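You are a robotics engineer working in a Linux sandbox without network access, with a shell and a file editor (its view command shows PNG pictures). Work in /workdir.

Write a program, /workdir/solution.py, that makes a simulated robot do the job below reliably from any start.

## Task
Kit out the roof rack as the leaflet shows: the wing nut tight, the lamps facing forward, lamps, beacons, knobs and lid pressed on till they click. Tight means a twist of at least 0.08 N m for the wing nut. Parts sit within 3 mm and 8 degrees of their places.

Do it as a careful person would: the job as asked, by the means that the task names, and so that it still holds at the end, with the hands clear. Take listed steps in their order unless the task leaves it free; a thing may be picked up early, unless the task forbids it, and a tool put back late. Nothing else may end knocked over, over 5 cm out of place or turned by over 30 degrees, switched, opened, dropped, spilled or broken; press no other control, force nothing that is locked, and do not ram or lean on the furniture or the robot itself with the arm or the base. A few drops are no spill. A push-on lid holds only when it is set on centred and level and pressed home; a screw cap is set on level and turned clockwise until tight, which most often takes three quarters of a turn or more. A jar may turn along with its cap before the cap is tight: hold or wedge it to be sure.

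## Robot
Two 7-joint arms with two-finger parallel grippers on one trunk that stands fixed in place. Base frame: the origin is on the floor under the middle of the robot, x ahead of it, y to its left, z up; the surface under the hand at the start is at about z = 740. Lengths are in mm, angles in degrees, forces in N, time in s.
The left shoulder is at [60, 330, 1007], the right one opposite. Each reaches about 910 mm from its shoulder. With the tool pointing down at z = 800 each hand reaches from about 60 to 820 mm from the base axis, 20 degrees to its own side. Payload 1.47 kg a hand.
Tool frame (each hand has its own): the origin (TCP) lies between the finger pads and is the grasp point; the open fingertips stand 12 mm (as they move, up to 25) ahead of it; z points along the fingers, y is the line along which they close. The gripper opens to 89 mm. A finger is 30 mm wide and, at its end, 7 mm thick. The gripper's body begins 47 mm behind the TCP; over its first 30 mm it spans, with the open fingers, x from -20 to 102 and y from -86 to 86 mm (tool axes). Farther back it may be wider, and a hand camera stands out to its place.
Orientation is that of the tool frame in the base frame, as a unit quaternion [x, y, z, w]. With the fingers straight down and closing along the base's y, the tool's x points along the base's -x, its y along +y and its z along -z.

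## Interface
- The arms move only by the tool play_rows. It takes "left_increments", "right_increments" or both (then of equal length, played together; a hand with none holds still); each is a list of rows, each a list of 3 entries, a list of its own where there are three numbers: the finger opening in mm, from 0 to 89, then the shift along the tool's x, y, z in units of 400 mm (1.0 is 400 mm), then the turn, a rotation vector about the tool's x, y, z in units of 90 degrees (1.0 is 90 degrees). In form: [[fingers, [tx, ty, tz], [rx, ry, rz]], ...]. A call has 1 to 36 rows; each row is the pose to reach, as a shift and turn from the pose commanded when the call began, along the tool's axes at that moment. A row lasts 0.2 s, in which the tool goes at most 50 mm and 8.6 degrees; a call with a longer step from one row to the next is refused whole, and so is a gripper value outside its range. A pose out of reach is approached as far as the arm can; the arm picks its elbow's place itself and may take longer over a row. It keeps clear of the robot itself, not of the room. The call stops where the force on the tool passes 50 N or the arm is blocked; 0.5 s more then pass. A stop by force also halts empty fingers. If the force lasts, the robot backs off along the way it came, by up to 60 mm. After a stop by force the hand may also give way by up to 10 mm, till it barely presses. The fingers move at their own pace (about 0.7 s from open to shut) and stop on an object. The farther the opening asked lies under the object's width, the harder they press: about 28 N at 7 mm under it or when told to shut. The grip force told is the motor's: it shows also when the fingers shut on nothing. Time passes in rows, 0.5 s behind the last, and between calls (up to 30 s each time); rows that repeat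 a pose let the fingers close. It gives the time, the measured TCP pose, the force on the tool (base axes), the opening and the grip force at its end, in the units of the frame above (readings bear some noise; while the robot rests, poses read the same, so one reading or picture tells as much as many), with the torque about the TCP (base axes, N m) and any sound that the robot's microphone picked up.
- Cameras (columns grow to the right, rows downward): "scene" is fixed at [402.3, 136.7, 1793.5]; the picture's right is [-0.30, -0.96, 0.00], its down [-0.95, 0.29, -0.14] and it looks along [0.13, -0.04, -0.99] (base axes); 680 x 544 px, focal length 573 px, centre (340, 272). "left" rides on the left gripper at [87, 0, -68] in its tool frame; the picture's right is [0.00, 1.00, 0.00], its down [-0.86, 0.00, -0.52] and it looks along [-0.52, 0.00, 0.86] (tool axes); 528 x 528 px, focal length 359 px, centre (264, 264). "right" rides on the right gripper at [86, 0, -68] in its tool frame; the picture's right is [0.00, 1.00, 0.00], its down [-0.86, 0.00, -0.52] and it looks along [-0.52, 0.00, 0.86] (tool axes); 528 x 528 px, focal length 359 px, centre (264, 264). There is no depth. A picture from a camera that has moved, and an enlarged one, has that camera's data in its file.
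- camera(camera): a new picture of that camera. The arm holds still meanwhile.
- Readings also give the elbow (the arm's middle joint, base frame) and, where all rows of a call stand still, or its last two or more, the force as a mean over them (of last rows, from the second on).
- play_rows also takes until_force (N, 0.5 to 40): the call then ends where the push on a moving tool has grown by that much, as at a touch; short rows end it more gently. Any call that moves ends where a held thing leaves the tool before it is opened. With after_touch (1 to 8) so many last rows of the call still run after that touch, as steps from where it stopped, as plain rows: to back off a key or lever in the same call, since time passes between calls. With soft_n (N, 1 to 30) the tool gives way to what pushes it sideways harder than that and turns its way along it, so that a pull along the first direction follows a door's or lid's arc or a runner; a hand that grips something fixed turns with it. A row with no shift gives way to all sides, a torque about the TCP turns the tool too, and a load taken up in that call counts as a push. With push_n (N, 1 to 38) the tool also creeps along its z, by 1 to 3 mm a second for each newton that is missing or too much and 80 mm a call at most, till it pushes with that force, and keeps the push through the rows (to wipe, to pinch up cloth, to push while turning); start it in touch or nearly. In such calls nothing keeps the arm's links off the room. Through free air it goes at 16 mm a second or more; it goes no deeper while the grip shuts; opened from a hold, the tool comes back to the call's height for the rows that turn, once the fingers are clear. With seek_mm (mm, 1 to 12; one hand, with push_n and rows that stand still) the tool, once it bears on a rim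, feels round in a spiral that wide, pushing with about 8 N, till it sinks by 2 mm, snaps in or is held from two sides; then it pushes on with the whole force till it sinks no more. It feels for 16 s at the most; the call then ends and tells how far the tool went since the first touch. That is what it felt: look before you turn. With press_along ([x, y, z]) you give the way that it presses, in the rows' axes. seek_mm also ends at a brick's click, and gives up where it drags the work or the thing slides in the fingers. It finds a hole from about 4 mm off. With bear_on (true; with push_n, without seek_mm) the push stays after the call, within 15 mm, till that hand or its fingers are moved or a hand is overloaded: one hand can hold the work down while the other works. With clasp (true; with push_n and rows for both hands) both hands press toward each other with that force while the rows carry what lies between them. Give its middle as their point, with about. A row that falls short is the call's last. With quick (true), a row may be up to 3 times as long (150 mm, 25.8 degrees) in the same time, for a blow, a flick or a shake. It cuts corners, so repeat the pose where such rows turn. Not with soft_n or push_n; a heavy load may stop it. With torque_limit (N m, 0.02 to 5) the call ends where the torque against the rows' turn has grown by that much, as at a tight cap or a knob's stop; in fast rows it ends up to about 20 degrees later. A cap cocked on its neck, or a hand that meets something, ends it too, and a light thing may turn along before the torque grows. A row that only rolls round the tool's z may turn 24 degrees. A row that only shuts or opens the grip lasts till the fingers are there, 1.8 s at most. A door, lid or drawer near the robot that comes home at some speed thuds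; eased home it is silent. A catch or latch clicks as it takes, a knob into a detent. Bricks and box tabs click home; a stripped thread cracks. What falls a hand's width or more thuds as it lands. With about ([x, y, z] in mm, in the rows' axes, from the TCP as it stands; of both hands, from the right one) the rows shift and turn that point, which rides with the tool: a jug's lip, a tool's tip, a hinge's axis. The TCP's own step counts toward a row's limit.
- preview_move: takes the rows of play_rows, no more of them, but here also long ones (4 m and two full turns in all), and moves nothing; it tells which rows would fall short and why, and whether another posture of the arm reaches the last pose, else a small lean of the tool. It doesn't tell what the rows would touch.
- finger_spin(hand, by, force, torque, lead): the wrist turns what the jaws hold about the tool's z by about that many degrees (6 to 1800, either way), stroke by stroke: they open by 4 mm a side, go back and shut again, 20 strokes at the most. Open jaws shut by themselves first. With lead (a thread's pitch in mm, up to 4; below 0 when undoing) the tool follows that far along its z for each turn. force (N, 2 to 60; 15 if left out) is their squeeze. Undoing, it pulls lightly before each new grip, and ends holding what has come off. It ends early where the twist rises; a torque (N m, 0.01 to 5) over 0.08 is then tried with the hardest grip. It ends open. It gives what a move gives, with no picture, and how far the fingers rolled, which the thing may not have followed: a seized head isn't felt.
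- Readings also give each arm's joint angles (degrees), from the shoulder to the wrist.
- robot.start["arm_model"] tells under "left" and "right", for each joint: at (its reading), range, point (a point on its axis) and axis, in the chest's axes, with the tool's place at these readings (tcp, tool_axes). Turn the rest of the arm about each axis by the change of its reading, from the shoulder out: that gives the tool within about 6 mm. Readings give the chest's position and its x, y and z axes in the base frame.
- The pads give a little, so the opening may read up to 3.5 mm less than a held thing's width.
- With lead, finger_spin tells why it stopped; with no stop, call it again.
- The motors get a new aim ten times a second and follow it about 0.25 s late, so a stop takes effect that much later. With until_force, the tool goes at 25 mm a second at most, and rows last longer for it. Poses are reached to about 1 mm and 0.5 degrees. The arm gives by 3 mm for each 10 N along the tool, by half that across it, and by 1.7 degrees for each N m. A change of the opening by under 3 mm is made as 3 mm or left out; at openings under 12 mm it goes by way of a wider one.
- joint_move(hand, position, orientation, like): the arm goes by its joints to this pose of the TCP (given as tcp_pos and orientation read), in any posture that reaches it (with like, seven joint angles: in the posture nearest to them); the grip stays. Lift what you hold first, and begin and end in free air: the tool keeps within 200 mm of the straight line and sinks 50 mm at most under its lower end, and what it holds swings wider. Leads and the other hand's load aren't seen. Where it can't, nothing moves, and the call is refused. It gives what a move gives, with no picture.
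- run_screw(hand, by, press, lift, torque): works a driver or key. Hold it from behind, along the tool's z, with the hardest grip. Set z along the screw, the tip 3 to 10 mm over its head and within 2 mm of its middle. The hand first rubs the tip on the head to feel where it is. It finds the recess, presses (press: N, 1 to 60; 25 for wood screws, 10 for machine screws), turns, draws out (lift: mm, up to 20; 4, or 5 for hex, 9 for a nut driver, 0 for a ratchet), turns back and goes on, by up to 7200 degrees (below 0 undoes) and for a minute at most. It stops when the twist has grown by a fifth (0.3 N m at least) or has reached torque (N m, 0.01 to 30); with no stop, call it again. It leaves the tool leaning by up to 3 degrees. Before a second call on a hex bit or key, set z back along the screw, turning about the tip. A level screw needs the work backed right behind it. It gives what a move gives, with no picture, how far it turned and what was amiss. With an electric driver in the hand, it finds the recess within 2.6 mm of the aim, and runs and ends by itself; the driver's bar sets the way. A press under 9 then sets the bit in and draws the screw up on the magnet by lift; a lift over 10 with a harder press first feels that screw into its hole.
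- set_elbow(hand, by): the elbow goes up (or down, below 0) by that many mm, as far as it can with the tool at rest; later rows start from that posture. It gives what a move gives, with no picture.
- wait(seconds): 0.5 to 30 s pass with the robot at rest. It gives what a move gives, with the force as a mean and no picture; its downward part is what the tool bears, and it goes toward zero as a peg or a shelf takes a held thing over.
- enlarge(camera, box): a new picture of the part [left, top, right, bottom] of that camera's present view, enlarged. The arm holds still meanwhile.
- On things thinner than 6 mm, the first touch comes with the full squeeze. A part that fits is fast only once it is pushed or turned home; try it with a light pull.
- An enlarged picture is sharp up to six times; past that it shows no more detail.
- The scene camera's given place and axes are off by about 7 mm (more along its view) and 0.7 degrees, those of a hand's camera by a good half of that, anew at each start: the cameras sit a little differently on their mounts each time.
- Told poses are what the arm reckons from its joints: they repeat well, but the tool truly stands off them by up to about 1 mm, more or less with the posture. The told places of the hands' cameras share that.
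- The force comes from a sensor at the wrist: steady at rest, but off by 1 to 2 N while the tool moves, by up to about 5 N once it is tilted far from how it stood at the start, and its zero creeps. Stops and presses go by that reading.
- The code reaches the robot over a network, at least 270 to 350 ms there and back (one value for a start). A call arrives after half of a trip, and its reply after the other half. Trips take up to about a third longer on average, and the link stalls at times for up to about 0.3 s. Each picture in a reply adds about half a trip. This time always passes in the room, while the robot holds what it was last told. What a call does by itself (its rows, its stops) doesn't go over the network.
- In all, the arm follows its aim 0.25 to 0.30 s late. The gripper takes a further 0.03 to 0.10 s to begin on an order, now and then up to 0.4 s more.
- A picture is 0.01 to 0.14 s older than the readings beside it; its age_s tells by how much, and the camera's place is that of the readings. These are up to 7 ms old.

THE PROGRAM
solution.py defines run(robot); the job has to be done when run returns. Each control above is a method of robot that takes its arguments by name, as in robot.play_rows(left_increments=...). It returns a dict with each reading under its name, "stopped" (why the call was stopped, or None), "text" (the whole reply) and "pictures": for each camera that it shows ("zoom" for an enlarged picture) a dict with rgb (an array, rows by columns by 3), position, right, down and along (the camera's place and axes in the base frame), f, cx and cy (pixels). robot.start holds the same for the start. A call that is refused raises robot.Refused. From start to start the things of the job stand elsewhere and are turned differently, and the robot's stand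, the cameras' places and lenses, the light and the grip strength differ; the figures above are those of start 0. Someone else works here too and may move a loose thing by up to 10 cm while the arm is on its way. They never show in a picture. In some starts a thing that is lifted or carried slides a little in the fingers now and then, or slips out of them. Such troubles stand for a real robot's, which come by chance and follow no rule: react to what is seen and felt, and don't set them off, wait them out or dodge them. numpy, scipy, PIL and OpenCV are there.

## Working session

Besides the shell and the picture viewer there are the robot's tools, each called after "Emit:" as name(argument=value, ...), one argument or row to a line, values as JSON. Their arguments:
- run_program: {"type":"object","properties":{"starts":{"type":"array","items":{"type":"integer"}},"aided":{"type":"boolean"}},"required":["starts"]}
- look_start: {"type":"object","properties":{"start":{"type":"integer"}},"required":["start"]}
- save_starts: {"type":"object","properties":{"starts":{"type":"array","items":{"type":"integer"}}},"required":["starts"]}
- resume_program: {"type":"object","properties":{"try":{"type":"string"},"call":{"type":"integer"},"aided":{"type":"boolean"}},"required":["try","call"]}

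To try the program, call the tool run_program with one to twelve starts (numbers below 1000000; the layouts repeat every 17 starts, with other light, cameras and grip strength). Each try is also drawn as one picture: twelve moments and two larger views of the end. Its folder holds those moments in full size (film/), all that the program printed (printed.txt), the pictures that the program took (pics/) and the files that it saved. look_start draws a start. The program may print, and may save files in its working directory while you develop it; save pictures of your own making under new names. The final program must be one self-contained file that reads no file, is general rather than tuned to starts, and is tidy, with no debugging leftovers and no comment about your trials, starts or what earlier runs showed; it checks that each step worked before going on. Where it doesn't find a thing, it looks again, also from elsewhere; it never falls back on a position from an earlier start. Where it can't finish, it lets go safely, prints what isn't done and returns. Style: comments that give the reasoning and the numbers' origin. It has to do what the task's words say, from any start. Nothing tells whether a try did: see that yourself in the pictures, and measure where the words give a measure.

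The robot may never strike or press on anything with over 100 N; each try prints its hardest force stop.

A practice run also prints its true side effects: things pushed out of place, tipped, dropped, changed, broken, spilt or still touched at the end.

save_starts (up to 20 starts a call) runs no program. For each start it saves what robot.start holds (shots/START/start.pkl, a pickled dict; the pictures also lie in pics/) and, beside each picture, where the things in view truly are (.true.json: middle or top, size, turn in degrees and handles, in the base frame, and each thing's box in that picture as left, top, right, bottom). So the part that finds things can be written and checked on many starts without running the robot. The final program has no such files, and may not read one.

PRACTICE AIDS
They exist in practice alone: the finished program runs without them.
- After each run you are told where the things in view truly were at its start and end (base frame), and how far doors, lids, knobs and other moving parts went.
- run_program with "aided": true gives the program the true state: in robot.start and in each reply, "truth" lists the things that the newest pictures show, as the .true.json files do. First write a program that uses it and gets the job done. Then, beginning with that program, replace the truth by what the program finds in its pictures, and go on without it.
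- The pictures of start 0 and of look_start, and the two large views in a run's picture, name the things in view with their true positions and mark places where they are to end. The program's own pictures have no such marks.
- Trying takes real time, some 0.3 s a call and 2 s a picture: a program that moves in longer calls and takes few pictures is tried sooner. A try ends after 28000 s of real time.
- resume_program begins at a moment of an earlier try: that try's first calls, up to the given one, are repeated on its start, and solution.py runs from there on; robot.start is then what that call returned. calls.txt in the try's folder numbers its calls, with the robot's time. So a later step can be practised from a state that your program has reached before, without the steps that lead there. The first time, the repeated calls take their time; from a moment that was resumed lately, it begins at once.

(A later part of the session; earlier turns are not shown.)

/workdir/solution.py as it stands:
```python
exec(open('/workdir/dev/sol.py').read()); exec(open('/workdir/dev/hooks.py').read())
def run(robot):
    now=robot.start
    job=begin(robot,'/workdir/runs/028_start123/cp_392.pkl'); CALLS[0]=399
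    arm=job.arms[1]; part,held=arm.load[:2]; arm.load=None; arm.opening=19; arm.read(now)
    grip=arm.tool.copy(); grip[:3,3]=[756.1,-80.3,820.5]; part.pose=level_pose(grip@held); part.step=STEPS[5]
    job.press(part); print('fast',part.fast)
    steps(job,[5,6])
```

```bash
cd /workdir; cat src/c_vision.py src/d_scene.py
```

```text
# ---------------------------------------------------------------------------------------------
# Pictures, and fitting shapes to their edges.
# ---------------------------------------------------------------------------------------------

class Lens:
    """What has been learnt about one hand's camera: its true place on the hand, its grey, and
    the shift that makes this arm's reckoning agree with the other's."""

    def __init__(self):
        self.mount, self.grey, self.offset = MOUNT, np.full(3, 110.0), np.zeros(3)


class View:
    """One picture of a hand camera."""

    def __init__(self, picture, lens, gap, load=None):
        axes = Rotation.from_matrix(np.array([picture[k] for k in ('right', 'down', 'along')]).T)
        self.told = pose(axes.as_matrix(), picture['position']) @ inverse(MOUNT)
        self.rgb, self.lens, self.gap, self.load = picture['rgb'], lens, gap, load
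        self.f, self.centre = picture['f'], np.array([picture['cx'], picture['cy']])
        self.size = np.array(self.rgb.shape[1::-1])
        self.smooth = cv2.GaussianBlur(self.rgb.astype('f4'), (0, 0), 0.6)
        self.jaws = hull_planes(jaw_pieces(gap))
        self.scores = None

    @property
    def tool(self):
        return shift(self.lens.offset) @ self.told

    @property
    def pose(self):
        return self.tool @ self.lens.mount

    def project(self, points):
        """Pixels of points that are given in the camera's frame."""
        return self.centre + self.f * points[..., :2] / np.maximum(points[..., 2:], 1)

    def pixels(self, points):
        return self.project(moved(inverse(self.pose), points))

    def behind_jaws(self, points):
        """Which points, given in the camera's frame, the fingers hide."""
        return hidden(self.jaws, moved(self.lens.mount, points), self.lens.mount[:3, 3], 1.0)

    def edges(self, shape, T, reach, veiled):
        """Searches across each edge sample of a shape, posed in the camera's frame, for the
        three strongest edges within reach (mm). An edge counts in full from a contrast of
        5 % a pixel on, so that a hard shadow cannot outweigh the faint edge of a dark thing."""
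        index = shape.showing(inverse(T)[:3, 3])
        points = moved(T, shape.points[index])
        scale = self.f / np.maximum(points[:, 2], 1)
        uv = self.project(points)
        tangent = self.project(moved(T, shape.points[index] + shape.along[index])) - uv
        keep = (uv > 3).all(1) & (uv < self.size - 3).all(1) & (np.linalg.norm(tangent, axis=1) > 0.3 * scale)
        keep[keep] = ~veiled(points[keep])
        if not keep.any():
            return None
        index, uv, scale, tangent = index[keep], uv[keep], scale[keep], unit(tangent[keep])
        normal = tangent[:, ::-1] * [1, -1]
        span = reach * np.median(scale) + 2
        step = max(0.5, span / 24)
        across = np.arange(-np.ceil(span / step), np.ceil(span / step) + 1) * step
        profile = 0
        for along in -1.5, -0.5, 0.5, 1.5:
            at = (uv + along * max(1, step) * tangent - 0.5)[:, None] + across[:, None] * normal[:, None]
            profile = profile + cv2.remap(self.smooth, at.astype('f4'), None, cv2.INTER_LINEAR,
                                          borderMode=cv2.BORDER_REPLICATE) / 4
        slope = np.linalg.norm(ndimage.gaussian_filter1d(profile, 1.3, 1, 1, mode='nearest'), axis=2)
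        light = ndimage.uniform_filter1d(profile.mean(2), 9, 1, mode='nearest')[:, 1:-1]
        a, b, c = slope[:, :-2], slope[:, 1:-1], slope[:, 2:]
        contrast = np.where((b > a) & (b >= c), b / (light + 20), 0)
        peak = across[1:-1] + step / 2 * (a - c) / np.minimum(a - 2 * b + c, -1e-6)
        best = np.argsort(-contrast, 1)[:, :3]
        contrast = np.take_along_axis(contrast, best, 1)
        return dict(index=index, uv=uv, normal=normal / scale[:, None], scale=scale,
                    offset=np.take_along_axis(peak, best, 1) / scale[:, None],
                    strength=np.minimum(contrast / 0.05, 1) * (contrast > 0.008), weight=shape.weight[index])


def fit_edges(sights, place, spread, reaches, slide=False):
    """Finds the numbers x for which shapes, posed by place(x), lie on the edges in their pictures.

    A sight is (view, shape, veiled), and place(x) gives each shape's pose in its camera's frame.
    spread says how far each number is likely to lie from zero; reaches, how far to search in
    each round (mm). With slide, the first round begins with the best of a grid of the first
    three numbers. Returns x, the edge samples found and those sought, a sum for each sight."""
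    x, prior = np.zeros(len(spread)), 1 / np.square(spread)
    for reach in reaches:
        poses = place(x)
        nudged = [place(x + 0.02 * e) for e in np.eye(len(x))]
        rows = []
        for k, (view, shape, veiled) in enumerate(sights):
            found = view.edges(shape, poses[k], reach, veiled)
            if found is not None:
                stack = np.array([T[k] for T in nudged])
                points = shape.points[found['index']] @ stack[:, :3, :3].transpose(0, 2, 1) + stack[:, None, :3, 3]
                rate = np.sum((view.project(points) - found['uv']) * found['normal'], 2).T / 0.02
                rows.append([rate, found['offset'], found['strength'], found['weight'], found['scale'],
                             np.full(len(rate), k)])
        if not rows:
            return x, np.zeros(len(sights)), np.zeros(len(sights))
        rate, offset, strength, weight, scale, owner = map(np.concatenate, zip(*rows))
        blur = 0.7 / scale[:, None]

        def match(change, width):
            trust = strength * np.exp(-0.5 * np.square((offset - (rate @ change)[:, None]) / np.maximum(width, blur)))
            pick = np.arange(len(trust)), trust.argmax(1)
            return offset[pick], trust[pick] * weight

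        change, widest = np.zeros(len(x)), reach / 1.5
        if slide:
            steps = np.linspace(-reach, reach, 9) * 0.85
            grid = np.pad(list(itertools.product(steps, steps, steps[::2])), ((0, 0), (0, len(x) - 3)))
            change = max(grid, key=lambda g: match(g, reach / 7)[1].sum())
            widest, slide = reach / 5, False
        for width in np.geomspace(widest, widest / 2.5, 5):
            target, trust = match(change, width)
            # Neighbouring samples err alike, so each is taken to be good to 0.4 mm plus its blur.
            firm = rate.T * trust / (0.4 ** 2 + blur[:, 0] ** 2)
            change = np.linalg.solve(firm @ rate + np.diag(prior), firm @ target - prior * x)
        x = x + change
    return x, np.bincount(owner, match(change, widest / 2)[1], len(sights)), np.bincount(owner, weight, len(sights))


def finger_sights(views):
    sights = [(view, FINGER, lambda points: np.zeros(len(points), bool)) for view in views for _ in range(2)]
    return sights, [T for view in views for T in finger_poses(view.gap)]


def find_fingers(views):
    """A first place of the camera on the hand, from the fingers in its pictures.
    The task puts the camera's error at about 4 mm and 0.4 degrees."""
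    sights, fingers = finger_sights(views)
    x, _, _ = fit_edges(sights, lambda x: [inverse(MOUNT @ nudge(x)) @ T for T in fingers],
                        [4] * 3 + [0.3] * 3, (8, 1.5, 0.8), slide=True)
    return MOUNT @ nudge(x)


def fit_rack(views, veils, rack, spread, reaches, slide=False):
    """Fits the rack's pose alone. Returns it, the edge samples found and those sought."""
    x, found, sought = fit_edges([(view, RACK, veil) for view, veil in zip(views, veils)],
                                 lambda x: [inverse(view.pose) @ rack @ nudge(x) for view in views], spread, reaches, slide)
    return rack @ nudge(x), found.sum(), sought.sum()


def deck_colour(views, rack):
    """The colour of the bare part of the deck."""
    points, colours = moved(rack, box(np.arange(5, 105, 5), np.arange(-30, 70, 5), [0])), []
    for view in views:
        uv = view.pixels(points).astype(int)
        seen = (uv >= 0).all(1) & (uv < view.size).all(1) & ~view.behind_jaws(moved(inverse(view.pose), points))
        colours.append(view.smooth[uv[seen, 1], uv[seen, 0]])
    return np.median(np.vstack(colours), 0)


def calibrate(views, rack_views, rack, height_spread):
    """Fits the camera's place on the hand and the rack's pose together. The fingers fix where the
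    camera sits; the rack, seen from several sides, fixes which way it looks. Each picture may be
    off by the arm's own error of about 0.5 mm. Returns both and the share of the rack's edges found."""
    sights, fingers = finger_sights(views)
    sights += [(view, RACK, view.behind_jaws) for view in rack_views]
    first = views[0].lens.mount

    def place(x):
        to_camera = inverse(first @ nudge(x[6:12]))
        return ([to_camera @ T for T in fingers]
                + [to_camera @ inverse(view.tool @ nudge(error)) @ rack @ nudge(x[:6])
                   for view, error in zip(rack_views, x[12:].reshape(-1, 6))])

    spread = [9, 9, height_spread, 0.15, 0.15, 3] + [3] * 3 + [0.5] * 3 + ([0.4] * 3 + [0.08] * 3) * len(rack_views)
    x, found, sought = fit_edges(sights, place, spread, (2, 1.2, 0.8, 0.6))
    n = len(fingers)
    return first @ nudge(x[6:12]), rack @ nudge(x[:6]), found[n:].sum() / max(sought[n:].sum(), 1)


# ---------------------------------------------------------------------------------------------
# The scene: where the rack, the leaflet and the parts are, and how high everything stands.
# ---------------------------------------------------------------------------------------------

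LOG = []  # DEV
class Part:
    def __init__(self, kind):
        self.kind = kind
        self.pose = None      # None while it is not known, or in a hand
        self.left_at = None   # where it was last known to be
        self.doubted = False  # whether a passing look has missed it
        self.faint = -0.1     # the worst colour match that it has given without having been moved
        self.step = None      # the step for which it has been set on the rack
        self.place = None     # its pose in the rack's frame, once that step is done
        self.fast = False     # whether it has clicked home or been felt tight
        self.in_vain = False  # whether it has been pressed or turned to no effect

    @property
    def middle(self):
        return moved(self.pose, self.kind.shape.middle)

    @property
    def top(self):
        return moved(self.pose, self.kind.shape.corners)[:, 2].max()

    def pieces(self):
        return [moved(self.pose, piece) for piece in self.kind.shape.pieces]


class Relief:
    """The height of the topmost surface over each square millimetre round the rack."""
    HALF = 640

    def __init__(self, centre, heights):
        self.centre, self.heights = centre, heights

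    def copy(self):
        return Relief(self.centre, self.heights.copy())

    def cells(self, points):
        return np.clip((points[..., :2] - self.centre + self.HALF + 0.5).astype(np.int32), 0, 2 * self.HALF - 1)

    def at(self, points):
        cells = self.cells(points)
        return self.heights[cells[..., 0], cells[..., 1]]

    def add(self, pieces):
        for piece, planes in zip(pieces, hull_planes(pieces)):
            cells = self.cells(piece)
            low, high = cells.min(0), cells.max(0) + 1
            inside = np.zeros(high - low, 'u1')
            cv2.fillConvexPoly(inside, cv2.convexHull(np.ascontiguousarray((cells - low)[:, ::-1])), 1)
            xy = np.argwhere(inside) + low
            roofs = planes[planes[:, 2] > 0.3]
            tops = -((xy + self.centre - self.HALF) @ roofs[:, :2].T + roofs[:, 3]) / roofs[:, 2]
            top = tops.min(1, initial=piece[:, 2].max())
            self.heights[tuple(xy.T)] = np.maximum(self.heights[tuple(xy.T)], top)
        return self

    def widened(self, radius):
        return Relief(self.centre, cv2.dilate(self.heights, disc(radius)))


def disc(radius):
    n = int(np.ceil(radius))
    return (np.hypot(*np.mgrid[-n:n + 1, -n:n + 1]) <= radius + 0.3).astype('u1')


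def colour_scores(rgb):
    """For each colour of the kit, how surely each pixel has it, from -1 to 1.

    rgb is taken relative to the deck's grey. In the log ratios red/green (a) and green/blue (b),
    board and table lie on the line from grey to (0.35, 0.7), in light and shade alike; the
    borders run midway between that line and the colours measured on the parts."""
    red, light, blue = np.moveaxis(np.log(rgb), -1, 0)
    a, b = red - light, light - blue
    tint, least = np.hypot(a, b), np.minimum
    margins = dict(red=least(a - 0.6, 0.55 * a - b),
                   orange=least(a - 0.5, b - 0.5 * a),
                   yellow=least(b - 0.6 - 0.5 * a, 0.65 - a),
                   green=least(-0.05 - a, b + 0.75 * a),
                   teal=least(-0.25 - a, least(-0.75 * a - b, b - 0.47 * a)),
                   blue=least(-0.2 - b, 0.47 * a - b),
                   black=least(-0.35 - light, np.maximum(0.3 - tint, least(-1.7 - light, 0.55 - tint))),
                   white=least(light + 0.3, 0.22 - tint))
    return {name: np.clip(margin / 0.1, -1, 1).astype('f4') for name, margin in margins.items()}, light


def paint(canvas, outlines, value=1):
    """Fills the convex outline round each set of pixels."""
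    for uv in outlines:
        corners = ((uv - 0.5) * 16).astype(np.int32)
        cv2.fillConvexPoly(canvas, cv2.convexHull(corners), value, shift=4)
    return canvas


def cover(view, pieces, grow=0):
    """The pixels that convex pieces, given in the base frame, take up in a picture."""
    outlines = []
    for piece in pieces:
        points = moved(inverse(view.pose), piece)
        front, back = points[points[:, 2] > 15], points[points[:, 2] <= 15]
        cuts = [a + (b - a) * (a[2] - 15) / (a[2] - b[2]) for a in front for b in back]
        if len(front):
            outlines.append(view.project(np.vstack([front] + cuts)))
    return cv2.dilate(paint(np.zeros(view.rgb.shape[:2], 'u1'), outlines), disc(grow)) > 0


def plan_view(views, maps, frame, xs, ys, height):
    """Lays the pictures' maps flat on a level plane: their sum there, and how many saw each point."""
    points = moved(frame, np.stack(np.broadcast_arrays(xs[:, None], ys[None], height), -1))
    total, count = 0, 0
    for view, values in zip(views, maps):
        at = (view.pixels(points) - 0.5).astype('f4')
        seen = cv2.remap(values, at, None, cv2.INTER_LINEAR, borderValue=np.nan)
        total, count = total + np.nan_to_num(seen), count + ~np.isnan(seen)
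    return total, count


def greyness(view):
    """1 where a picture is grey and -1 where it is wooden. The log ratio of red to blue is 0 to 0.25
    for grey, with the cameras' colour casts, and 0.6 to 1 for the wood."""
    grey = np.clip((0.42 - np.log((view.smooth[..., 0] + 4) / (view.smooth[..., 2] + 4))) / 0.15, -1, 1)
    return np.where(cover(view, [moved(view.tool, piece) for piece in jaw_pieces(view.gap)], 25), np.nan, grey)


def find_grey_on_wood(views, frame, xs, ys, height, pattern, yaws):
    """Where a pattern of grey (1) and wooden (-1) areas fits best: its pose, and the fit up to 1."""
    total, count = plan_view(views, [greyness(view) for view in views], frame, xs, ys, height)
    grey = (total / np.maximum(count, 1)).astype('f4')
    offsets = np.arange(-80, 81) * (xs[1] - xs[0])
    best = -1, None
    for yaw in yaws:
        local = moved(turn(Z, -yaw), np.stack(np.broadcast_arrays(offsets[:, None], offsets[None], 0), -1))
        signs = pattern(local[..., 0], local[..., 1])
        kernel = np.where(signs > 0, 0.5 / np.sum(signs > 0), 0) - np.where(signs < 0, 0.5 / np.sum(signs < 0), 0)
        fit = cv2.filter2D(grey, -1, kernel.astype('f4'), borderType=cv2.BORDER_CONSTANT)
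        i, j = np.unravel_index(fit.argmax(), fit.shape)
        if fit[i, j] > best[0]:
            best = fit[i, j], frame @ shift(xs[i], ys[j], height) @ turn(Z, yaw)
    return best[1], best[0]


def find_rack(views, table):
    """The rack is a grey oblong with the wooden board all round it. Returns its pose or None."""
    def pattern(x, y):
        beyond = np.maximum(np.abs(x) - 135, np.abs(y) - 85)
        return 1 * (beyond < 0) * (beyond > -30) - 1 * (beyond > 6) * (beyond < 36)

    rack, fit = find_grey_on_wood(views, np.eye(4), np.arange(250, 1000, 3.), np.arange(-450, 450, 3.),
                                  table - TABLE, pattern, np.arange(-30, 31, 3))
    return rack if fit > 0.5 else None


def find_leaflet(views, rack):
    """The leaflet's white lower edge meets the brown table behind the board."""
    def pattern(x, y):
        sheet = (x > 0) * (x < 14) * (np.abs(y) < 208)
        return 1 * sheet - 1 * (x > -14) * (x < 10) * (np.abs(y) < 236) * ((x < 0) | (np.abs(y) > 214))

    leaflet, fit = find_grey_on_wood(views, rack, np.arange(150, 320, 3.), np.arange(-330, 330, 3.), TABLE,
                                     pattern, np.arange(-10, 11))
    if fit < 0.3:
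        return None
    # Its ends show better higher up, in the plane of the sheet.
    ys = np.arange(-330, 330, 3.)
    total, count = plan_view(views, [greyness(view) for view in views], leaflet @ turn(Y, -61), np.arange(5, 90, 5.), ys, 0)
    grey = np.convolve(total.sum(0) / np.maximum(count.sum(0), 1), np.repeat([-1, 1, 0, 1, -1], [6, 6, 127, 6, 6]), 'same')
    return leaflet @ shift(0, ys[grey.argmax()], 0)


class Scene:
    """The station's frame is that of the rack as it stood at first. The rack itself is loose."""

    def __init__(self, rack, leaflet):
        self.station = rack
        self.table = rack[2, 3] + TABLE
        self.leaflet = [] if leaflet is None else [moved(leaflet, LEAFLET)]
        self.parts = [Part(kind) for kind in KIT]
        self.rack_doubted = False
        self.move_rack(rack)

    def move_rack(self, rack):
        self.rack = rack
        self.ground = Relief(self.station[:2, 3], np.full((2 * Relief.HALF,) * 2, self.table, 'f4'))
        self.ground.add(self.on_table([box(BOARD_X, BOARD_Y, (TABLE, BOARD))] + FIXTURES[:2]) + self.on_rack([DECK]))
        self.fixed = self.ground.copy().add(self.on_rack(RACK.pieces) + self.on_table(FIXTURES) + self.leaflet)
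        for part in self.parts:
            if part.place is not None:
                part.pose = rack @ part.place

    def on_table(self, pieces):
        return [moved(self.station, piece) for piece in pieces]

    def on_rack(self, pieces):
        return [moved(self.rack, piece) for piece in pieces]

    def others(self, part):
        return [other for other in self.parts if other is not part and other.pose is not None]

    def relief(self, without=None):
        return self.fixed.copy().add([piece for other in self.others(without) for piece in other.pieces()])

    def colours(self, view):
        """The colour scores of a picture, with nan where the background could pass for the colour."""
        if view.scores is None:
            scores, light = colour_scores((view.smooth + 4) / (view.lens.grey + 4))
            # Pixels to the millimetre, on the table in the middle of the picture.
            scale = view.f * max(-view.pose[2, 2], 0.5) / (view.pose[2, 3] - self.table)
            # A coloured face in deep shade looks black, which speaks neither for nor against its colour.
            shade = np.minimum(scores['black'], (-1.2 - light) * 4).clip(-1, 0)
            scores = {name: np.maximum(score, shade) for name, score in scores.items()}
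            # On the deck and the next tables all is grey: black is what is much darker than its
            # surroundings, and white what is brighter than the deck.
            deck = cover(view, self.on_rack([DECK[DECK[:, 2] == 0]]))
            pale = deck | cover(view, self.on_table([box((-900, 900), (s * TABLE_SIDE, s * 900), [TABLE]) for s in (1, -1)]))
            around = cv2.morphologyEx(light, cv2.MORPH_CLOSE, np.ones((int(17 * scale) * 2 + 1,) * 2))
            black = np.minimum(scores['black'], np.where(pale, np.maximum(around - 0.55, -1.2) - light, 1) * 6).clip(-1, 1)
            # The dark gaps between the tables are narrower than any part.
            gaps = cover(view, self.on_table([box((-300, 600), (s * (TABLE_SIDE - 6), s * (TABLE_SIDE + 6)), [TABLE])
                                             for s in (1, -1)]), 2)
            black = np.where(gaps, cv2.morphologyEx(black, cv2.MORPH_OPEN, disc(min(3.5 * scale, 20))), black)
            # The floor is dark, and so are the rack's sides and those fittings that no part covers.
            mounted = cover(view, [piece for part in self.others(None) if part.place is not None for piece in part.pieces()])
            dark = cover(view, self.on_table([box((-900, TABLE_FRONT + 2), (-900, 900), [TABLE])]) + self.on_rack(RACK.pieces), 3)
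            dark = (dark | cover(view, self.on_rack([DECK]), 4) & ~deck) & ~mounted
            # Blur eats a pixel of each black patch.
            scores['black'] = np.where(dark, np.nan, cv2.dilate(black.astype('f4'), disc(1.2)))
            bare = light[deck & ~dark & ~mounted]
            white = np.where(deck, min(np.median(bare) + 0.25, 0.4) if len(bare) else 0.4, 0.4)
            scores['white'] = np.minimum(scores['white'], np.where(dark | pale, (light - white).clip(0) * 8, 1))
            blind = cover(view, [moved(view.tool, p) for p in jaw_pieces(view.gap)] + self.leaflet, 4)
            view.scores = {name: np.where(blind, np.nan, score).astype('f4') for name, score in scores.items()}
        return view.scores

    def unclaimed(self, view, part, height):
        """The scores of a part's colours, with nan where a known other part shows. A part that is
        sought at that height may lie on top of mounted ones."""
        taken = cover(view, [piece for other in self.others(part) for piece in other.pieces()
                             if other.place is None or other.top > height + 2
                             or part.kind is not other.kind and part.kind.colours[0] in other.kind.colours], 4)
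        scores = dict(self.colours(view))
        scores['pale'] = scores['white'].clip(0) - 0.5 * scores[part.kind.colours[0]].clip(0)
        return {name: np.where(taken, np.nan, scores[name]) for name in set(part.kind.colours)}

    def veil(self, view, part=None):
        """A test of which points, in the camera's frame, the fingers or other parts hide."""
        pieces = [piece for other in self.others(part) for piece in other.pieces()]
        if view.load and view.load.part is not part:
            pieces += [moved(view.tool @ view.load.held, piece) for piece in view.load.part.kind.shape.pieces]
        planes = hull_planes(pieces)
        return lambda points: view.behind_jaws(points) | hidden(planes, moved(view.pose, points), view.pose[:3, 3], -0.3)

    def search(self, part, views, wrong=()):
        """Looks for a part all over the table. Returns the find, or None."""
        kind = part.kind
        xs, ys = np.arange(TABLE_FRONT - 10, 330, 2.), np.arange(-440, 440, 2.)
        heights = [TABLE + 8, BOARD + 8, BOARD + 20, 10, 24, 38]
        low, high = ([self.unclaimed(view, part, self.station[2, 3] + height)[kind.colours[0]].clip(0) for view in views]
                     for height in (heights[0], heights[-1]))
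        plans = [plan_view(views, high if height > 0 else low, self.station, xs, ys, height) for height in heights]
        heat = np.array([cv2.GaussianBlur(total / (count + 0.5), (0, 0), min(kind.shape.radius, kind.holds[0].width) / 4)
                         for total, count in plans])
        # A part's middle lies no farther over what bears it than its own size.
        grid = moved(self.station, box(xs, ys, [0])).reshape(len(xs), len(ys), 3)
        bearing = self.relief(part).widened(25).at(grid) - self.station[2, 3]
        heat *= np.reshape(heights, (-1, 1, 1)) < bearing + kind.height + 5
        for x, y, _ in moved(inverse(self.station), np.reshape(wrong, (-1, 3))):
            heat[:, np.hypot((xs - x)[:, None], ys - y) < kind.shape.radius + 8] = 0
        best = None
        for _ in range(4):
            k, i, j = np.unravel_index(heat.argmax(), heat.shape)
            if heat[k, i, j] < 0.05:
                break
            heat[:, np.hypot((xs - xs[i])[:, None], ys - ys[j]) < kind.shape.radius + 12] = 0
            found = Finder(self, part, views, moved(self.station, np.array([xs[i], ys[j], heights[k]]))).best()
            if found: LOG.append((kind.name,found))  # DEV
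            if found and (best is None or found.colour > best.colour):
                best = found
            if best and best.colour > SURE:
                break
        best = best if best and best.colour > POSSIBLE else None
        part.pose = best.pose if best else None
        return best
```

```bash
cd /workdir; cat src/i_job.py
```

```text
# ---------------------------------------------------------------------------------------------
# The job.
# ---------------------------------------------------------------------------------------------

# A step of the leaflet: the part, its place on the rack (x and y, height, yaw), how it is made
# fast, and at what heights over that place it meets its pin or frame and comes to rest by itself.
Step = collections.namedtuple('Step', 'kind at height yaw fixing lead rest')
LADDER_PLACE = tuple(np.mean(LADDER_PINS, 0))
STEPS = ([Step(WHEEL, STUD, 0, 0, None, 41, 0), Step(NUT, STUD, 30, 0, 'screw', 11, 5.6),
          Step(LADDER, LADDER_PLACE, 7, 0, None, 20, 0), Step(LADDER, LADDER_PLACE, 13, 0, None, 14, 0)]
         + [Step(KNOB, at, 19, 0, 'press', 8, 2) for at in LADDER_PINS]
         + [Step(BEACON, at, 13, 0, 'press', 6.3, 2) for at in POSTS]
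         + [Step(COOLER, COOLER_FRAME, 0, 90, None, 6.2, 0), Step(LID, COOLER_FRAME, 22, 90, 'press', 4, 1),
            Step(EXTINGUISHER, SMALL_RING, 0, -90, None, 9, 0), Step(BOTTLE, BIG_RING, 0, 0, None, 9, 0)]
         + [Step(can, at, 0, -90, None, 7, 0) for can, at in zip(CANS, CAN_FRAMES)]
         + [Step(LAMP, at, BAR, 0, 'press', 7.2, 2) for at in LAMP_PINS])


def place_of(step):
    return shift(*step.at, step.height) @ turn(Z, step.yaw)


def bears(lower, upper):
    """Whether the part of one step lies under that of another."""
    return lower.height < upper.height and np.linalg.norm(np.subtract(lower.at, upper.at)) < lower.kind.shape.radius


# A fit that fails on a poor picture costs one attempt, like any other trouble.
TROUBLES = Stuck, ValueError, IndexError, QhullError, cv2.error


class Job:
    def __init__(self, robot):
        self.eyes = Eyes(robot)
        self.arms = self.eyes.arms
        self.done = {}       # the part that was used for each step
        self.moves = 0       # how often a hand has set out to take a part

    @property
    def scene(self):
        return self.eyes.scene

    def clicked(self):
        return any(arm.clicked for arm in self.arms)

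    def forget_clicks(self):
        for arm in self.arms:
            arm.clicked = False

    @staticmethod
    def way_out(tool, width, part, T):
        """How far the hand has to back off till its fingers are 10 mm over the part."""
        tips = moved(tool, hand_points(width, min(width + PICK_PLAY, 89))[0])
        return moved(T, part.kind.shape.corners)[:, 2].max() - tips[:, 2].min() + 10

    def take(self, part, move, may_turn=False):
        """Takes a part, after a last look from right above it."""
        arm, tool = move.arm, move.start @ move.grip
        self.moves += 1
        least = min(hold.width for hold in part.kind.holds) if may_turn else move.width
        way = self.way_out(tool, move.width, part, move.start)
        self.eyes.travel(arm, backed_off(tool, way + 10), 89)
        view = arm.picture(moved(move.start, part.kind.shape.corners), 8)
        found = Finder(self.scene, part, [view], part.middle, least=0).confirm(move.start)
        show('hover', part, [view], found, move.start)  # DEV
        if found is None:
            raise Stuck(f'the {part.kind.name} is no longer where it was')
        tool = found.pose @ move.grip
        # The fingers take 0.7 s to come in, so four rows pass before the hand goes down.
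        over = backed_off(tool, way)
        arm.play([*paced(np.array([arm.tool, over]), 5), *[over] * 3], move.width + PICK_PLAY)
        stopped = arm.move(tool, 5, until_force=6)
        if not stopped:
            arm.grip(least - 8)
        # The opening may read 3.5 mm less than the width of what is held.
        if stopped or not least - 4 < arm.gap < move.width + 2.5:
            arm.chain.shunned.append(tool)
            arm.grip(move.width + PICK_PLAY)
            arm.move(backed_off(tool, way), 8)
            raise Stuck(f'the {part.kind.name} did not come between the fingers')
        part.left_at, part.pose, part.step, part.fast, part.in_vain = part.middle, None, None, False, False
        self.forget_clicks()
        # The pads centre and square the part, but leave it where it is along them.
        held = inverse(move.grip)
        held[[0, 2], 3] += moved(inverse(arm.tool), tool[:3, 3])[[0, 2]]
        arm.load = Load(part, held, move.width, tool)
        arm.move(backed_off(tool, way), 8)

    def let_go(self, arm, play):
        """Opens the fingers by that much and backs off."""
        (part, held, width, _), arm.load = arm.load, None
        part.pose = arm.tool @ held
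        arm.grip(width + play)
        arm.move(backed_off(arm.tool, self.way_out(arm.tool, width, part, part.pose)), 8)

    def look_in_hand(self, arm):
        """Looks how the load sits in the fingers. Returns its pose."""
        part, held, _, taken = arm.load
        view = arm.picture(moved(arm.tool @ held, part.kind.shape.corners), 12)
        finder = Finder(self.scene, part, [view], moved(view.tool @ held, part.kind.shape.middle), least=0)
        found = finder.in_hand(view.tool, held, -taken[2, :3])
        show('held', part, [view], found, view.tool @ held)  # DEV
        arm.load = arm.load._replace(held=inverse(view.tool) @ found.pose)
        return found.pose

    def set_down(self, arm, end):
        """Puts the load down on the board."""
        self.eyes.travel(arm, raised(end @ inverse(arm.load.held), 25))
        self.look_in_hand(arm)
        tool = end @ inverse(arm.load.held)
        if not arm.sink(raised(tool, 6), 5, 4):
            arm.sink(raised(tool, -8), 1, 2.5)
        note('set down', (arm.tool - tool)[:3, 3])  # DEV
        self.let_go(arm, PICK_PLAY)

    def mount(self, arm, place, step):
        """Puts the load in its place, given in the rack's frame, and makes it fast."""
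        part = arm.load.part
        self.eyes.travel(arm, raised(self.scene.rack @ place @ inverse(arm.load.held), step.lead + 12))
        self.look_in_hand(arm)
        end = level_pose(self.eyes.glance(arm) @ place)
        checkpoint(self)  # DEV

        def caught():
            """Whether the part still stands on the pin or rim; its chamfer takes up 1 mm."""
            note('high', six(inverse(end) @ arm.tool @ arm.load.held))  # DEV
            return (arm.tool @ arm.load.held - end)[2, 3] > min((step.lead - 1 + step.rest) / 2, step.rest + 5)

        tool, self.scene.rack_doubted = end @ inverse(arm.load.held), True
        # The joints have some play, so the aim is corrected twice more on the way down to the pin.
        for height in step.lead + 7, step.lead + 2.5, -6:
            if arm.sink(raised(tool, height), 2, 4):
                break
        for newtons in 6, 10:
            if caught():
                arm.push(newtons)
        if caught():
            self.look_in_hand(arm)
        if caught():
            arm.push(9, 2, seek_mm=2)
        if caught():
            raise Stuck(f'the {part.kind.name} did not find its place')
        part.step, part.fast = step, self.clicked()
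        note('mounted', part.kind.name, part.fast)  # DEV
        self.let_go(arm, RELEASE_PLAY)
        # The parts click at about 15 N, and at that they would slide in the fingers.
        if step.fixing == 'press' and not part.fast:
            self.press(part)

    def over(self, part, height, gaps, sweep=0):
        """The arm and the tool pose that bring the fingertips to that height on a part's axis, as
        upright as may be, with room to roll the hand clockwise by the sweep. A hand that need not
        roll may lean farther. It then sets the long edge of a finger level across the axis,
        because a part that is pressed off its middle cocks and does not click."""
        room, spot, options = Room(self.scene, part), moved(part.pose, height * Z), []
        rolls = np.array([turn(Z, roll) for roll in np.linspace(0, sweep, sweep // 20 + 1)])
        tips = np.vstack([moved(T, FINGER.points) for T in finger_poses(gaps[0])])
        leans = np.repeat((0, 3, 6, 9, 12) if sweep else (0, 4, 9, 14, 19, 24, 29, 34), 12)
        for arm in self.arms:
            tools, away = [], np.cross(spot - arm.chain.shoulder, Z)
            for lean, yaw in zip(leans, itertools.cycle(range(0, 360, 30))):
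                R = turn(Z, yaw_of(self.scene.rack) + yaw) @ DOWN
                R = turn(away if sweep else R[:3, 0] * np.copysign(1, R[:3, 0] @ away), lean) @ R
                touching = moved(R, fingertip(gaps[0]) * Z) if sweep else lowest(moved(R, tips), 0.1)
                tools.append(shift(spot - touching) @ R @ rolls)
            flat, shape = np.concatenate(tools), (len(tools), len(rolls))
            prices = (arm.chain.strain(flat, room) + room.crowding(flat, *gaps)).reshape(shape).mean(1)
            wound = np.abs(np.diff(arm.chain.solve(flat)[0][:, 6].reshape(shape))).max(1, initial=0) > 1
            prices = np.where(wound, np.inf, prices + leans + (arm is not self.eyes.working))
            options.append((prices.min(), arm, tools[prices.argmin()][0]))
        price, arm, tool = min(options, key=lambda option: option[0])
        if not np.isfinite(price):
            raise Stuck(f'no hand reaches the top of the {part.kind.name}')
        return arm, tool

    @staticmethod
    def tighten(arm, idle):
        """Rolls on by small steps till the wrist bears 0.18 N m more than when idle, and eases off.
        Returns the twist that was there. The task asks for 0.08 N m; the loose rack stays put to 0.3."""
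        for _ in range(20):
            arm.play([arm.tool @ turn(Z, 1.2)] * 3)
            note('  twist', arm.torque[2] - idle)  # DEV
            if arm.torque[2] - idle > 0.18:
                break
        borne = arm.torque[2]
        arm.play([arm.tool @ turn(Z, -7)] * 3)
        return borne - arm.torque[2]

    def screw(self, part):
        """Turns the nut by its wings, which stand loosely between the fingertips: that forgives a
        hand that is off the stud's axis or leans. The thread is 6 turns long, with a pitch of 1 mm."""
        slot, clear = 9, 42
        # The hub is 8.3 mm high and the wings 15.7.
        arm, start = self.over(part, 10.3, (slot, clear), 178)
        roll = (yaw_of(start @ DOWN) - yaw_of(part.pose)) % 180
        self.eyes.travel(arm, raised(start @ turn(Z, roll), 25), clear)
        self.scene.rack_doubted = True
        seated = self.scene.rack[2, 3] + WHEEL.height + 10.3 + fingertip(slot)
        for _ in range(20):
            if arm.sink(start @ turn(Z, roll), 5, 5):
                raise Stuck('the fingers met something beside the wing nut')
            idle = arm.torque[2]
            arm.grip(slot)
            stopped = arm.play([start @ turn(Z, r) for r in np.linspace(roll, 180, 24)[1:]], torque_limit=0.15)
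            if stopped:
                twist = self.tighten(arm, idle)
                note('twist', twist)  # DEV
                part.fast = twist > 0.12
            arm.grip(clear)
            if stopped:
                break
            arm.play([arm.tool @ turn(Z, -r) for r in np.linspace(0, 178, 9)[1:]])
            start, roll = raised(start, -0.5 * (180 - roll) / 180 * (start[2, 3] > seated)), 0
        part.in_vain = not stopped
        arm.move(raised(arm.tool, 25), 8)

    def press(self, part):
        """Presses a part home with the shut fingertips, harder and harder till it clicks. Push fits
        need 30 N at most; one that is silent at that has gone on askew and must come off again."""
        arm, tool = self.over(part, part.kind.height, (0, 0))
        self.eyes.travel(arm, raised(tool, 15), 0)
        self.scene.rack_doubted = True
        # If it is felt over 3 mm too soon, it does not stand as it should.
        if not arm.sink(raised(tool, 4), 4, 4) and arm.sink(raised(tool, -7), 2, 4) and (arm.tool - tool)[2, 3] < 3:
            for newtons in 12, 18, 24, 31:
                if not self.clicked():
                    arm.push(newtons)
            arm.push(1)
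        part.fast = part.fast or self.clicked()
        part.in_vain = not part.fast
        note('pressed', part.fast, 1, (arm.tool - tool)[:3, 3], angle_between(tool[:3, 2], -Z))  # DEV
        arm.move(raised(tool, 20), 8)

    def misfit(self, part, step):
        """How far a part is off its place: sideways, in height, and by what angle."""
        goal = self.scene.rack @ place_of(step)
        off = min(inverse(goal) @ alike(part.kind, part.pose), key=lambda T: np.linalg.norm(rotation_vector(T)))
        note('home?', part.kind.name, six(off))  # DEV
        free_to_turn = part.kind.fold == 0 or part.kind is NUT
        angle = angle_between(off[:3, 2], Z) if free_to_turn else np.linalg.norm(rotation_vector(off))
        return np.hypot(*off[:2, 3]), off[2, 3], angle

    def shift_aside(self, part, move):
        self.take(part, move, may_turn=True)
        self.set_down(move.arm, move.end)

    def shove(self, part, arm, start, end):
        self.eyes.travel(arm, raised(start, part.top - self.scene.table + 15), 0)
        self.scene.rack_doubted = True
        if not arm.move(start, 4, until_force=4):
            arm.move(end, 2, until_force=6)
            # The fingers start 6 mm short of the part.
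            way = (arm.tool - start)[:3, 3] * [1, 1, 0]
            part.pose = shift(way - 6 * unit(way)) @ part.pose
        arm.move(raised(arm.tool, 40), 8)

    def make_room(self, spot, part):
        """Takes the loose part that lies nearest to a spot away, if it is within a hand's breadth."""
        near = [(np.linalg.norm((other.middle - spot)[:2]), other) for other in self.scene.others(part) if other.place is None]
        for distance, other in sorted(near, key=lambda pair: pair[0]):
            if distance < 90:
                self.eyes.locate(other)
                move = Planner(self.scene, self.arms, other, cornered=True).shift_aside()
                if move:
                    return self.shift_aside(other, move)
        raise Stuck(f'no room can be made for the {part.kind.name}')

    def free(self, part):
        """Gets a part out of a corner: by a pinch, by a push, or by taking its neighbour away."""
        planner = Planner(self.scene, self.arms, part, cornered=True)
        move = planner.shift_aside()
        shove = None if move and move.price < 26 else planner.best_shove()
        note('free', part.kind.name, move and (move.price, move.width), shove and shove[0])  # DEV
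        if shove and (not move or shove[0] < move.price):
            self.shove(part, *shove[1:])
        elif move:
            self.shift_aside(part, move)
        else:
            self.make_room(part.middle, part)

    def advance(self, part, step):
        """Makes the next move of a loose part toward its place."""
        for other in self.scene.others(part):
            if other.doubted:
                with contextlib.suppress(Stuck):
                    self.eyes.locate(other)
        rack, planner = self.scene.rack, Planner(self.scene, self.arms, part)
        if not planner.reaches(rack @ place_of(step)):
            return self.make_room((rack @ place_of(step))[:3, 3], part)
        move, last = planner.plan(rack @ place_of(step))
        note('move', part.kind.name, move.arm.side, move.price, move.width, last, six(move.start @ move.grip), six(move.end @ move.grip))  # DEV
        self.take(part, move)
        if last:
            self.mount(move.arm, inverse(rack) @ move.end, step)
        else:
            self.set_down(move.arm, move.end)

    def work_on(self, part, step):
        """Looks at a part and does what it needs next. Returns whether the step is done."""
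        if self.scene.rack_doubted:
            self.eyes.look_at_rack()
        self.eyes.locate(part)
        aside, height, angle = self.misfit(part, step)
        # Pins and frames have under 1 mm of play, and are over 4 mm high. So a part that is this
        # low and near is on its pin or in its frame; the rest of the margin is for the cameras.
        square = aside < 4 and angle < 7
        if square and height < 2.5 and (part.fast or not step.fixing):
            part.step = step
            part.place = place_of(step) @ turn(Z, (part.kind is NUT) * yaw_of(inverse(self.scene.rack) @ part.pose))
            return True
        if square and height < step.lead - 2 and step.fixing and not part.in_vain:
            self.screw(part) if step.fixing == 'screw' else self.press(part)
        elif part.fast and aside < 12:
            # Pulling at it would lift the rack, so it is only looked at again.
            raise Stuck(f'the {part.kind.name} is fast, but does not sit as it should')
        else:
            self.advance(part, step)
        return False

    def recover(self):
        """Puts down what a hand still holds, where it was taken or else on a free spot, and lifts the hand."""
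        arm, self.scene.rack_doubted = self.eyes.working, True
        for way in 'back', 'aside', 'straight down':
            if arm.load:
                with contextlib.suppress(Stuck):
                    part, _, _, goal = arm.load
                    arm.move(raised(arm.tool, 45), 8)
                    if way == 'aside':
                        spots = Planner(self.scene, self.arms, part).spots()
                        goal = shift((spots[arm is self.arms[1]] - goal[:3, 3]) * [1, 1, 0]) @ goal
                    if way != 'straight down':
                        self.eyes.travel(arm, raised(goal, 40))
                    arm.move(raised(arm.tool, self.scene.table - arm.tool[2, 3]), 2, until_force=3)
                    self.let_go(arm, PICK_PLAY)
        with contextlib.suppress(Stuck):
            arm.move(raised(arm.tool, 30), 10)

    def do(self, step):
        """Does one step. Of like parts the farthest goes first, since the rack grows higher."""
        self.done.pop(step, None)
        self.forget_clicks()
        loose = sorted((part for part in self.scene.parts if part.kind is step.kind and part.step in (None, step)),
                       key=lambda part: (part.step is None, 0 if part.pose is None else -part.middle[0]))
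        cornered, troubles = [], 0
        for _ in range(24):
            part = loose[0]
            part.place = None
            try:
                checkpoint(self)  # DEV
                if part in cornered:
                    cornered.remove(part)
                    self.free(part)
                elif self.work_on(part, step):
                    self.done[step] = part
                    return
            except Cornered:
                note('cornered')  # DEV
                # Another of its kind may lie better, and taking that one may make room.
                cornered.append(part)
                loose.append(loose.pop(0))
            except TROUBLES as trouble:
                print(f'Trouble with the {part.kind.name}: {trouble}.')
                troubled(trouble)  # DEV
                self.recover()
                troubles += 1 + 2 * isinstance(trouble, Lost)
                if troubles > 7:
                    return

    def inspect(self):
        """Looks the rack over from two sides. Returns the steps whose parts no longer show in their
        places. A part that another one holds down is vouched for by that one."""
        views, doubtful = self.eyes.look_at_rack(), []
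        for step, part in self.done.items():
            if not any(bears(step, other) for other in self.done):
                found = Finder(self.scene, part, views, part.middle, least=0).follow(part.pose)
                show('inspect', part, views, found, part.pose)  # DEV
                if credit(found) < LIKELY or np.linalg.norm(moved(found.pose, part.kind.shape.middle) - part.middle) > 2.5:
                    doubtful.append(step)
        return doubtful

    def do_all(self):
        """Goes through the leaflet. Then goes twice more over what is missing or has been upset."""
        for again in range(3):
            doubtful = []
            with contextlib.suppress(*TROUBLES):
                doubtful = self.inspect() if again else []
            steps = [step for step in STEPS if step in doubtful or step not in self.done]
            moves = self.moves
            for step in steps:
                if all(other in self.done for other in STEPS if bears(other, step)):
                    note('=== STEP', STEPS.index(step), step.kind.name)  # DEV
                    self.do(step)
            if self.moves == moves and len(self.done) == len(STEPS):
                return


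def run(robot):
    job = Job(robot)
    JOB[0] = job  # DEV
    for _ in range(3):
        try:
            job.eyes.survey()
        except TROUBLES as trouble:
            print(f'Trouble with the first look round: {trouble}.')
            troubled(trouble)  # DEV
        else:
            job.do_all()
            break
    job.eyes.stand_clear()
    missing = [step.kind.name for step in STEPS if step not in job.done]
    print('Not done: ' + ', '.join(missing) + '.' if missing else 'The rack is kitted out.')
```

```bash
cd /workdir; cat dev/hooks.py; cat dev/summ.py; cat dev/lg.sh; nproc; free -g
```

```text
# dev hooks, exec'd into the solution's namespace by solution.py
import pickle, sys, os, time, re
np.set_printoptions(precision=2,suppress=True,linewidth=200)
LOGF=None; CALLS=[0]; NV=[0]; T0=time.time(); NOW=[0]
def six(T): return np.r_[T[:3,3],rotation_vector(T)]
def tidy(x):
    return round(float(x),2) if isinstance(x,(float,np.floating)) else type(x)(map(tidy,x)) if type(x) in (tuple,list) else x
def note(*a):
    global LOGF
    if LOGF is None: LOGF=open('log.txt','a',buffering=1)
    print(f'#{CALLS[0]} t{NOW[0]:.0f} r{time.time()-T0:.0f}/{time.process_time():.0f}',*map(tidy,a),file=LOGF)
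def trace(arm,reply):
    NOW[0]=reply['t']
    extra=[l for l in reply['text'].split('\n') if l and not re.match(r"\s*(left_|right_|chest|t: |left joints|right joints|stopped)",l)]
    note('   .',arm.side[0],arm.tool[:3,3].round(1),'tilt',(arm.tool[:2,2]*57.3).round(1),'gap',arm.gap,reply[arm.side+'_gripper_force'],*(['J',np.degrees(arm.joints).round().astype(int)] if VERBOSE else []),'F',arm.force,'M',np.round(arm.torque,3).tolist(),(reply['stopped'] or '').split('; the commanded')[0],' / '.join(extra)[:400])
def keep(arm,view,picture):
    NV[0]+=1; view.n=NV[0]; view.call=CALLS[0]
    os.makedirs('v',exist_ok=True)
    meta={k:v for k,v in picture.items() if k!='rgb'}
    pickle.dump(dict(meta=meta,png=cv2.imencode('.png',picture['rgb'])[1],gap=arm.gap,side=arm.side,mount=arm.lens.mount,grey=arm.lens.grey,offset=arm.lens.offset,truth=TRUTH[0],load=arm.load and (JOB[0].scene.parts.index(arm.load[0]),*arm.load[1:]),state=JOB[0].scene and scene_state(JOB[0].scene)),open(f'v/{CALLS[0]:04d}.pkl','wb'))
TRUTH=[None]; VERBOSE=False
def overlay(view,items,gamma=.6):
    im=(255*(view.rgb[...,::-1]/255.)**gamma).astype('u1').copy()
    for shape,T,c in items:
        C=inverse(view.pose)@T
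        for u,v in view.project(moved(C,shape.points[shape.showing(inverse(C)[:3,3])]))-.5:
            if abs(u)<5000 and abs(v)<5000: cv2.circle(im,(int(u*16),int(v*16)),24,c,-1,cv2.LINE_AA,4)
    return im
def show(tag,part,views,found,before=None):
    os.makedirs('o',exist_ok=True); sh=part.kind.shape
    d=''
    if found is not None and before is not None:
        ax=pose(views[0].tool[:3,:3] if tag=='held' else np.eye(3),moved(before,sh.middle)); d=six(inverse(ax)@found.pose@inverse(before)@ax)
    tr=''
    if found is not None and TRUTH[0]:
        t=min(TRUTH[0],key=lambda t:np.linalg.norm(moved(found.pose,sh.middle)-t.get('centre',[0,0,0]))); tr=(t['name'],(moved(found.pose,sh.middle)-t['centre']).round(1).tolist(),t.get('tilt'),t.get('yaw'))
    note(tag,part.kind.name,[v.call for v in views],'none' if found is None else f'{moved(found.pose,sh.middle)} tilt {angle_between(found.pose[:3,2],Z):.1f} yaw {np.degrees(np.arctan2(found.pose[1,0],found.pose[0,0])):.0f} c{found.colour:.2f} e{found.edges:.2f}',d,tr)
    for v in views:
        im=cv2.resize(overlay(v,([(sh,before,(0,0,255))] if before is not None else [])+([(sh,found.pose,(0,255,0))] if found is not None else [])),(352,352),interpolation=cv2.INTER_AREA)
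        cv2.putText(im,f'{v.call} {tag}',(4,16),0,.55,(255,255,0),2); cv2.imwrite(f'o/{v.call:04d}_{tag}.jpg',im)
    sc=JOB[0].scene if JOB[0] else None
    if sc: pickle.dump(dict(tag=tag,part=sc.parts.index(part),views=[v.call for v in views],before=before,found=found and tuple(found),state=scene_state(sc)),open(f'v/{CALLS[0]:04d}_{tag}.pkl','wb'))
JOB=[None]
def scene_state(sc): return dict(rack=sc.rack,station=sc.station,leaflet=sc.leaflet,parts=[{k:(STEPS.index(v) if k=='step' and v else v) for k,v in p.__dict__.items() if k!='kind'} for p in sc.parts])
def scene_from(st):
    sc=Scene(st.get('station',st['rack']),None); sc.leaflet=st['leaflet']
    for p,d in zip(sc.parts,st['parts']): p.__dict__.update(d); p.step=None if p.step is None else STEPS[p.step]
    sc.move_rack(st['rack'])
    return sc
class Proxy:
    def __init__(s,r): s._r=r; s.start=r.start; s.Refused=r.Refused
    def __getattr__(s,n):
        f=getattr(s._r,n)
        def g(**k):
            CALLS[0]+=1
            r=f(**k)
            if r.get('truth'): TRUTH[0]=r['truth']
            return r
        return g
def checkpoint(job,name=None):
    sc=job.scene; name=name or str(CALLS[0])
    if not os.path.exists('cp_start.pkl'): pickle.dump(START[0],open('cp_start.pkl','wb'))
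    st=dict(calls=CALLS[0],done={STEPS.index(k):sc.parts.index(p) for k,p in job.done.items()},scene=scene_state(sc),working=job.arms.index(job.eyes.working),
        arms=[dict({k:v for k,v in a.__dict__.items() if k not in('robot','chain','lens','load','heard')},mount=a.lens.mount,grey=a.lens.grey,offset=a.lens.offset,load=a.load and (sc.parts.index(a.load[0]),*a.load[1:])) for a in job.arms])
    pickle.dump(st,open(f'cp_{name}.pkl','wb'))
START=[None]
def begin(robot,cp=None):
    r=Proxy(robot)
    if cp is None:
        START[0]={k:v for k,v in robot.start.items()}; job=Job(r)
    else:
        st=pickle.load(open(cp,'rb')); st['start']=st.get('start') or pickle.load(open(os.path.dirname(cp)+'/cp_start.pkl','rb')); CALLS[0]=st['calls']; r.start=START[0]=st['start']; job=Job(r)
        job.eyes.scene=scene_from(st['scene']); job.eyes.working=job.arms[st['working']]; job.done={STEPS[k]:job.scene.parts[p] for k,p in st.get('done',{}).items()}
        for a,d in zip(job.arms,st['arms']):
            a.lens.mount,a.lens.grey,a.lens.offset,l=d.pop('mount'),d.pop('grey'),d.pop('offset',np.zeros(3)),d.pop('load'); a.__dict__.update(d); a.load=l and Load(job.scene.parts[l[0]],*l[1:])
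        for k,p in job.done.items(): p.step=k
    JOB[0]=job
    return job
def troubled(t):
    import traceback
    note('TROUBLE',t if isinstance(t,Stuck) else 'CRASH '+traceback.format_exc())
def steps(job,ks):
    for k in ks: note('=== STEP',k,STEPS[k].kind.name); job.do(STEPS[k])
    checkpoint(job)
def full(robot,run=globals().get('run')):
    START[0]=dict(robot.start); run(Proxy(robot)); note('=== END',len(JOB[0].done)); checkpoint(JOB[0],'end')
import sys,re,glob
for run in sorted(sum([glob.glob('/workdir/runs/'+a+'*') for a in sys.argv[1:]],[])):
    try: L=open(run+'/log.txt').read().split('\n')
    except FileNotFoundError: continue
    out=[]; cur=None; seen=set()
    for l in L:
        m=re.match(r'#(\d+) t(\d+) \S+ (.*)',l)
        if not m: continue
        c,t,r=int(m[1]),int(m[2]),m[3].strip()
        if r.startswith('=== STEP'): cur=[r.split()[2]+r.split()[-1][:3]+':']; out.append(cur); continue
        if cur is None: cur=['pre:']; out.append(cur)
        nums=[float(x) for x in re.findall(r'-?\d+\.?\d*',r)]
        if r.startswith('move'): cur.append('M' if ' True ' in r else 'm'); cur.append(str(round(float(re.search(r'(left|right) (\S+)',r)[2]))) if float(re.search(r'(left|right) (\S+)',r)[2])>45 else '')
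        elif r.startswith('high') and c not in seen: seen.add(c); cur.append(f'({nums[2]:.0f})')
        elif r.startswith('pressed'): cur.append('P' if 'True' in r else f'p#{c}')
        elif r.startswith('mounted') and 'True' in r: cur.append('C')
        elif r.startswith('TROUBLE'): cur.append(f'<#{c} {r[8:48]}>')
        elif r.startswith(('cornered','UNWIND','gone','free','wide')): cur.append(f'<#{c} {r[:14].strip()}>')
        elif r.startswith('rack again'): cur.append(f'<#{c} rack {nums[0]:.1f} {nums[1]:.1f} {nums[5]:.1f}>' if max(abs(nums[0]),abs(nums[1]),2*abs(nums[5]))>1.5 else '')
        elif r.startswith('twist') and not m[3].startswith(' '): cur.append(f'T{nums[0]}')
        elif r.startswith('look') and 'none' in r: cur.append(f'?{c}')
        elif r.startswith('=== END'): cur.append(f' END{nums[0]:.0f} t{t}')
    print(run.split('/')[-1],' '.join(''.join(o) for o in out))
#!/bin/bash
# lg.sh run lo hi [all]
if [ -z "$4" ]; then awk -F'[# ]' -v a=$2 -v b=$3 '$2>=a && $2<=b' /workdir/runs/$1/log.txt | grep -v '    \. ' | sed 's| r[0-9/]* | |; s/  */ /g; s/\[ /[/g' | cut -c1-${W:-200}
else awk -F'[# ]' -v a=$2 -v b=$3 '$2>=a && $2<=b' /workdir/runs/$1/log.txt | sed 's| r[0-9/]* | |; s/  */ /g; s/\[ /[/g; s/stopped in row/STOP/; s/ (\(left\|right\) hand)//; s/the force on the tool changed by as much as was asked/touch/' | cut -c1-${W:-220}; fi
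2
               total        used        free      shared  buff/cache   available
Mem:               3           0           3           0           0           3
Swap:              0           0           0
```

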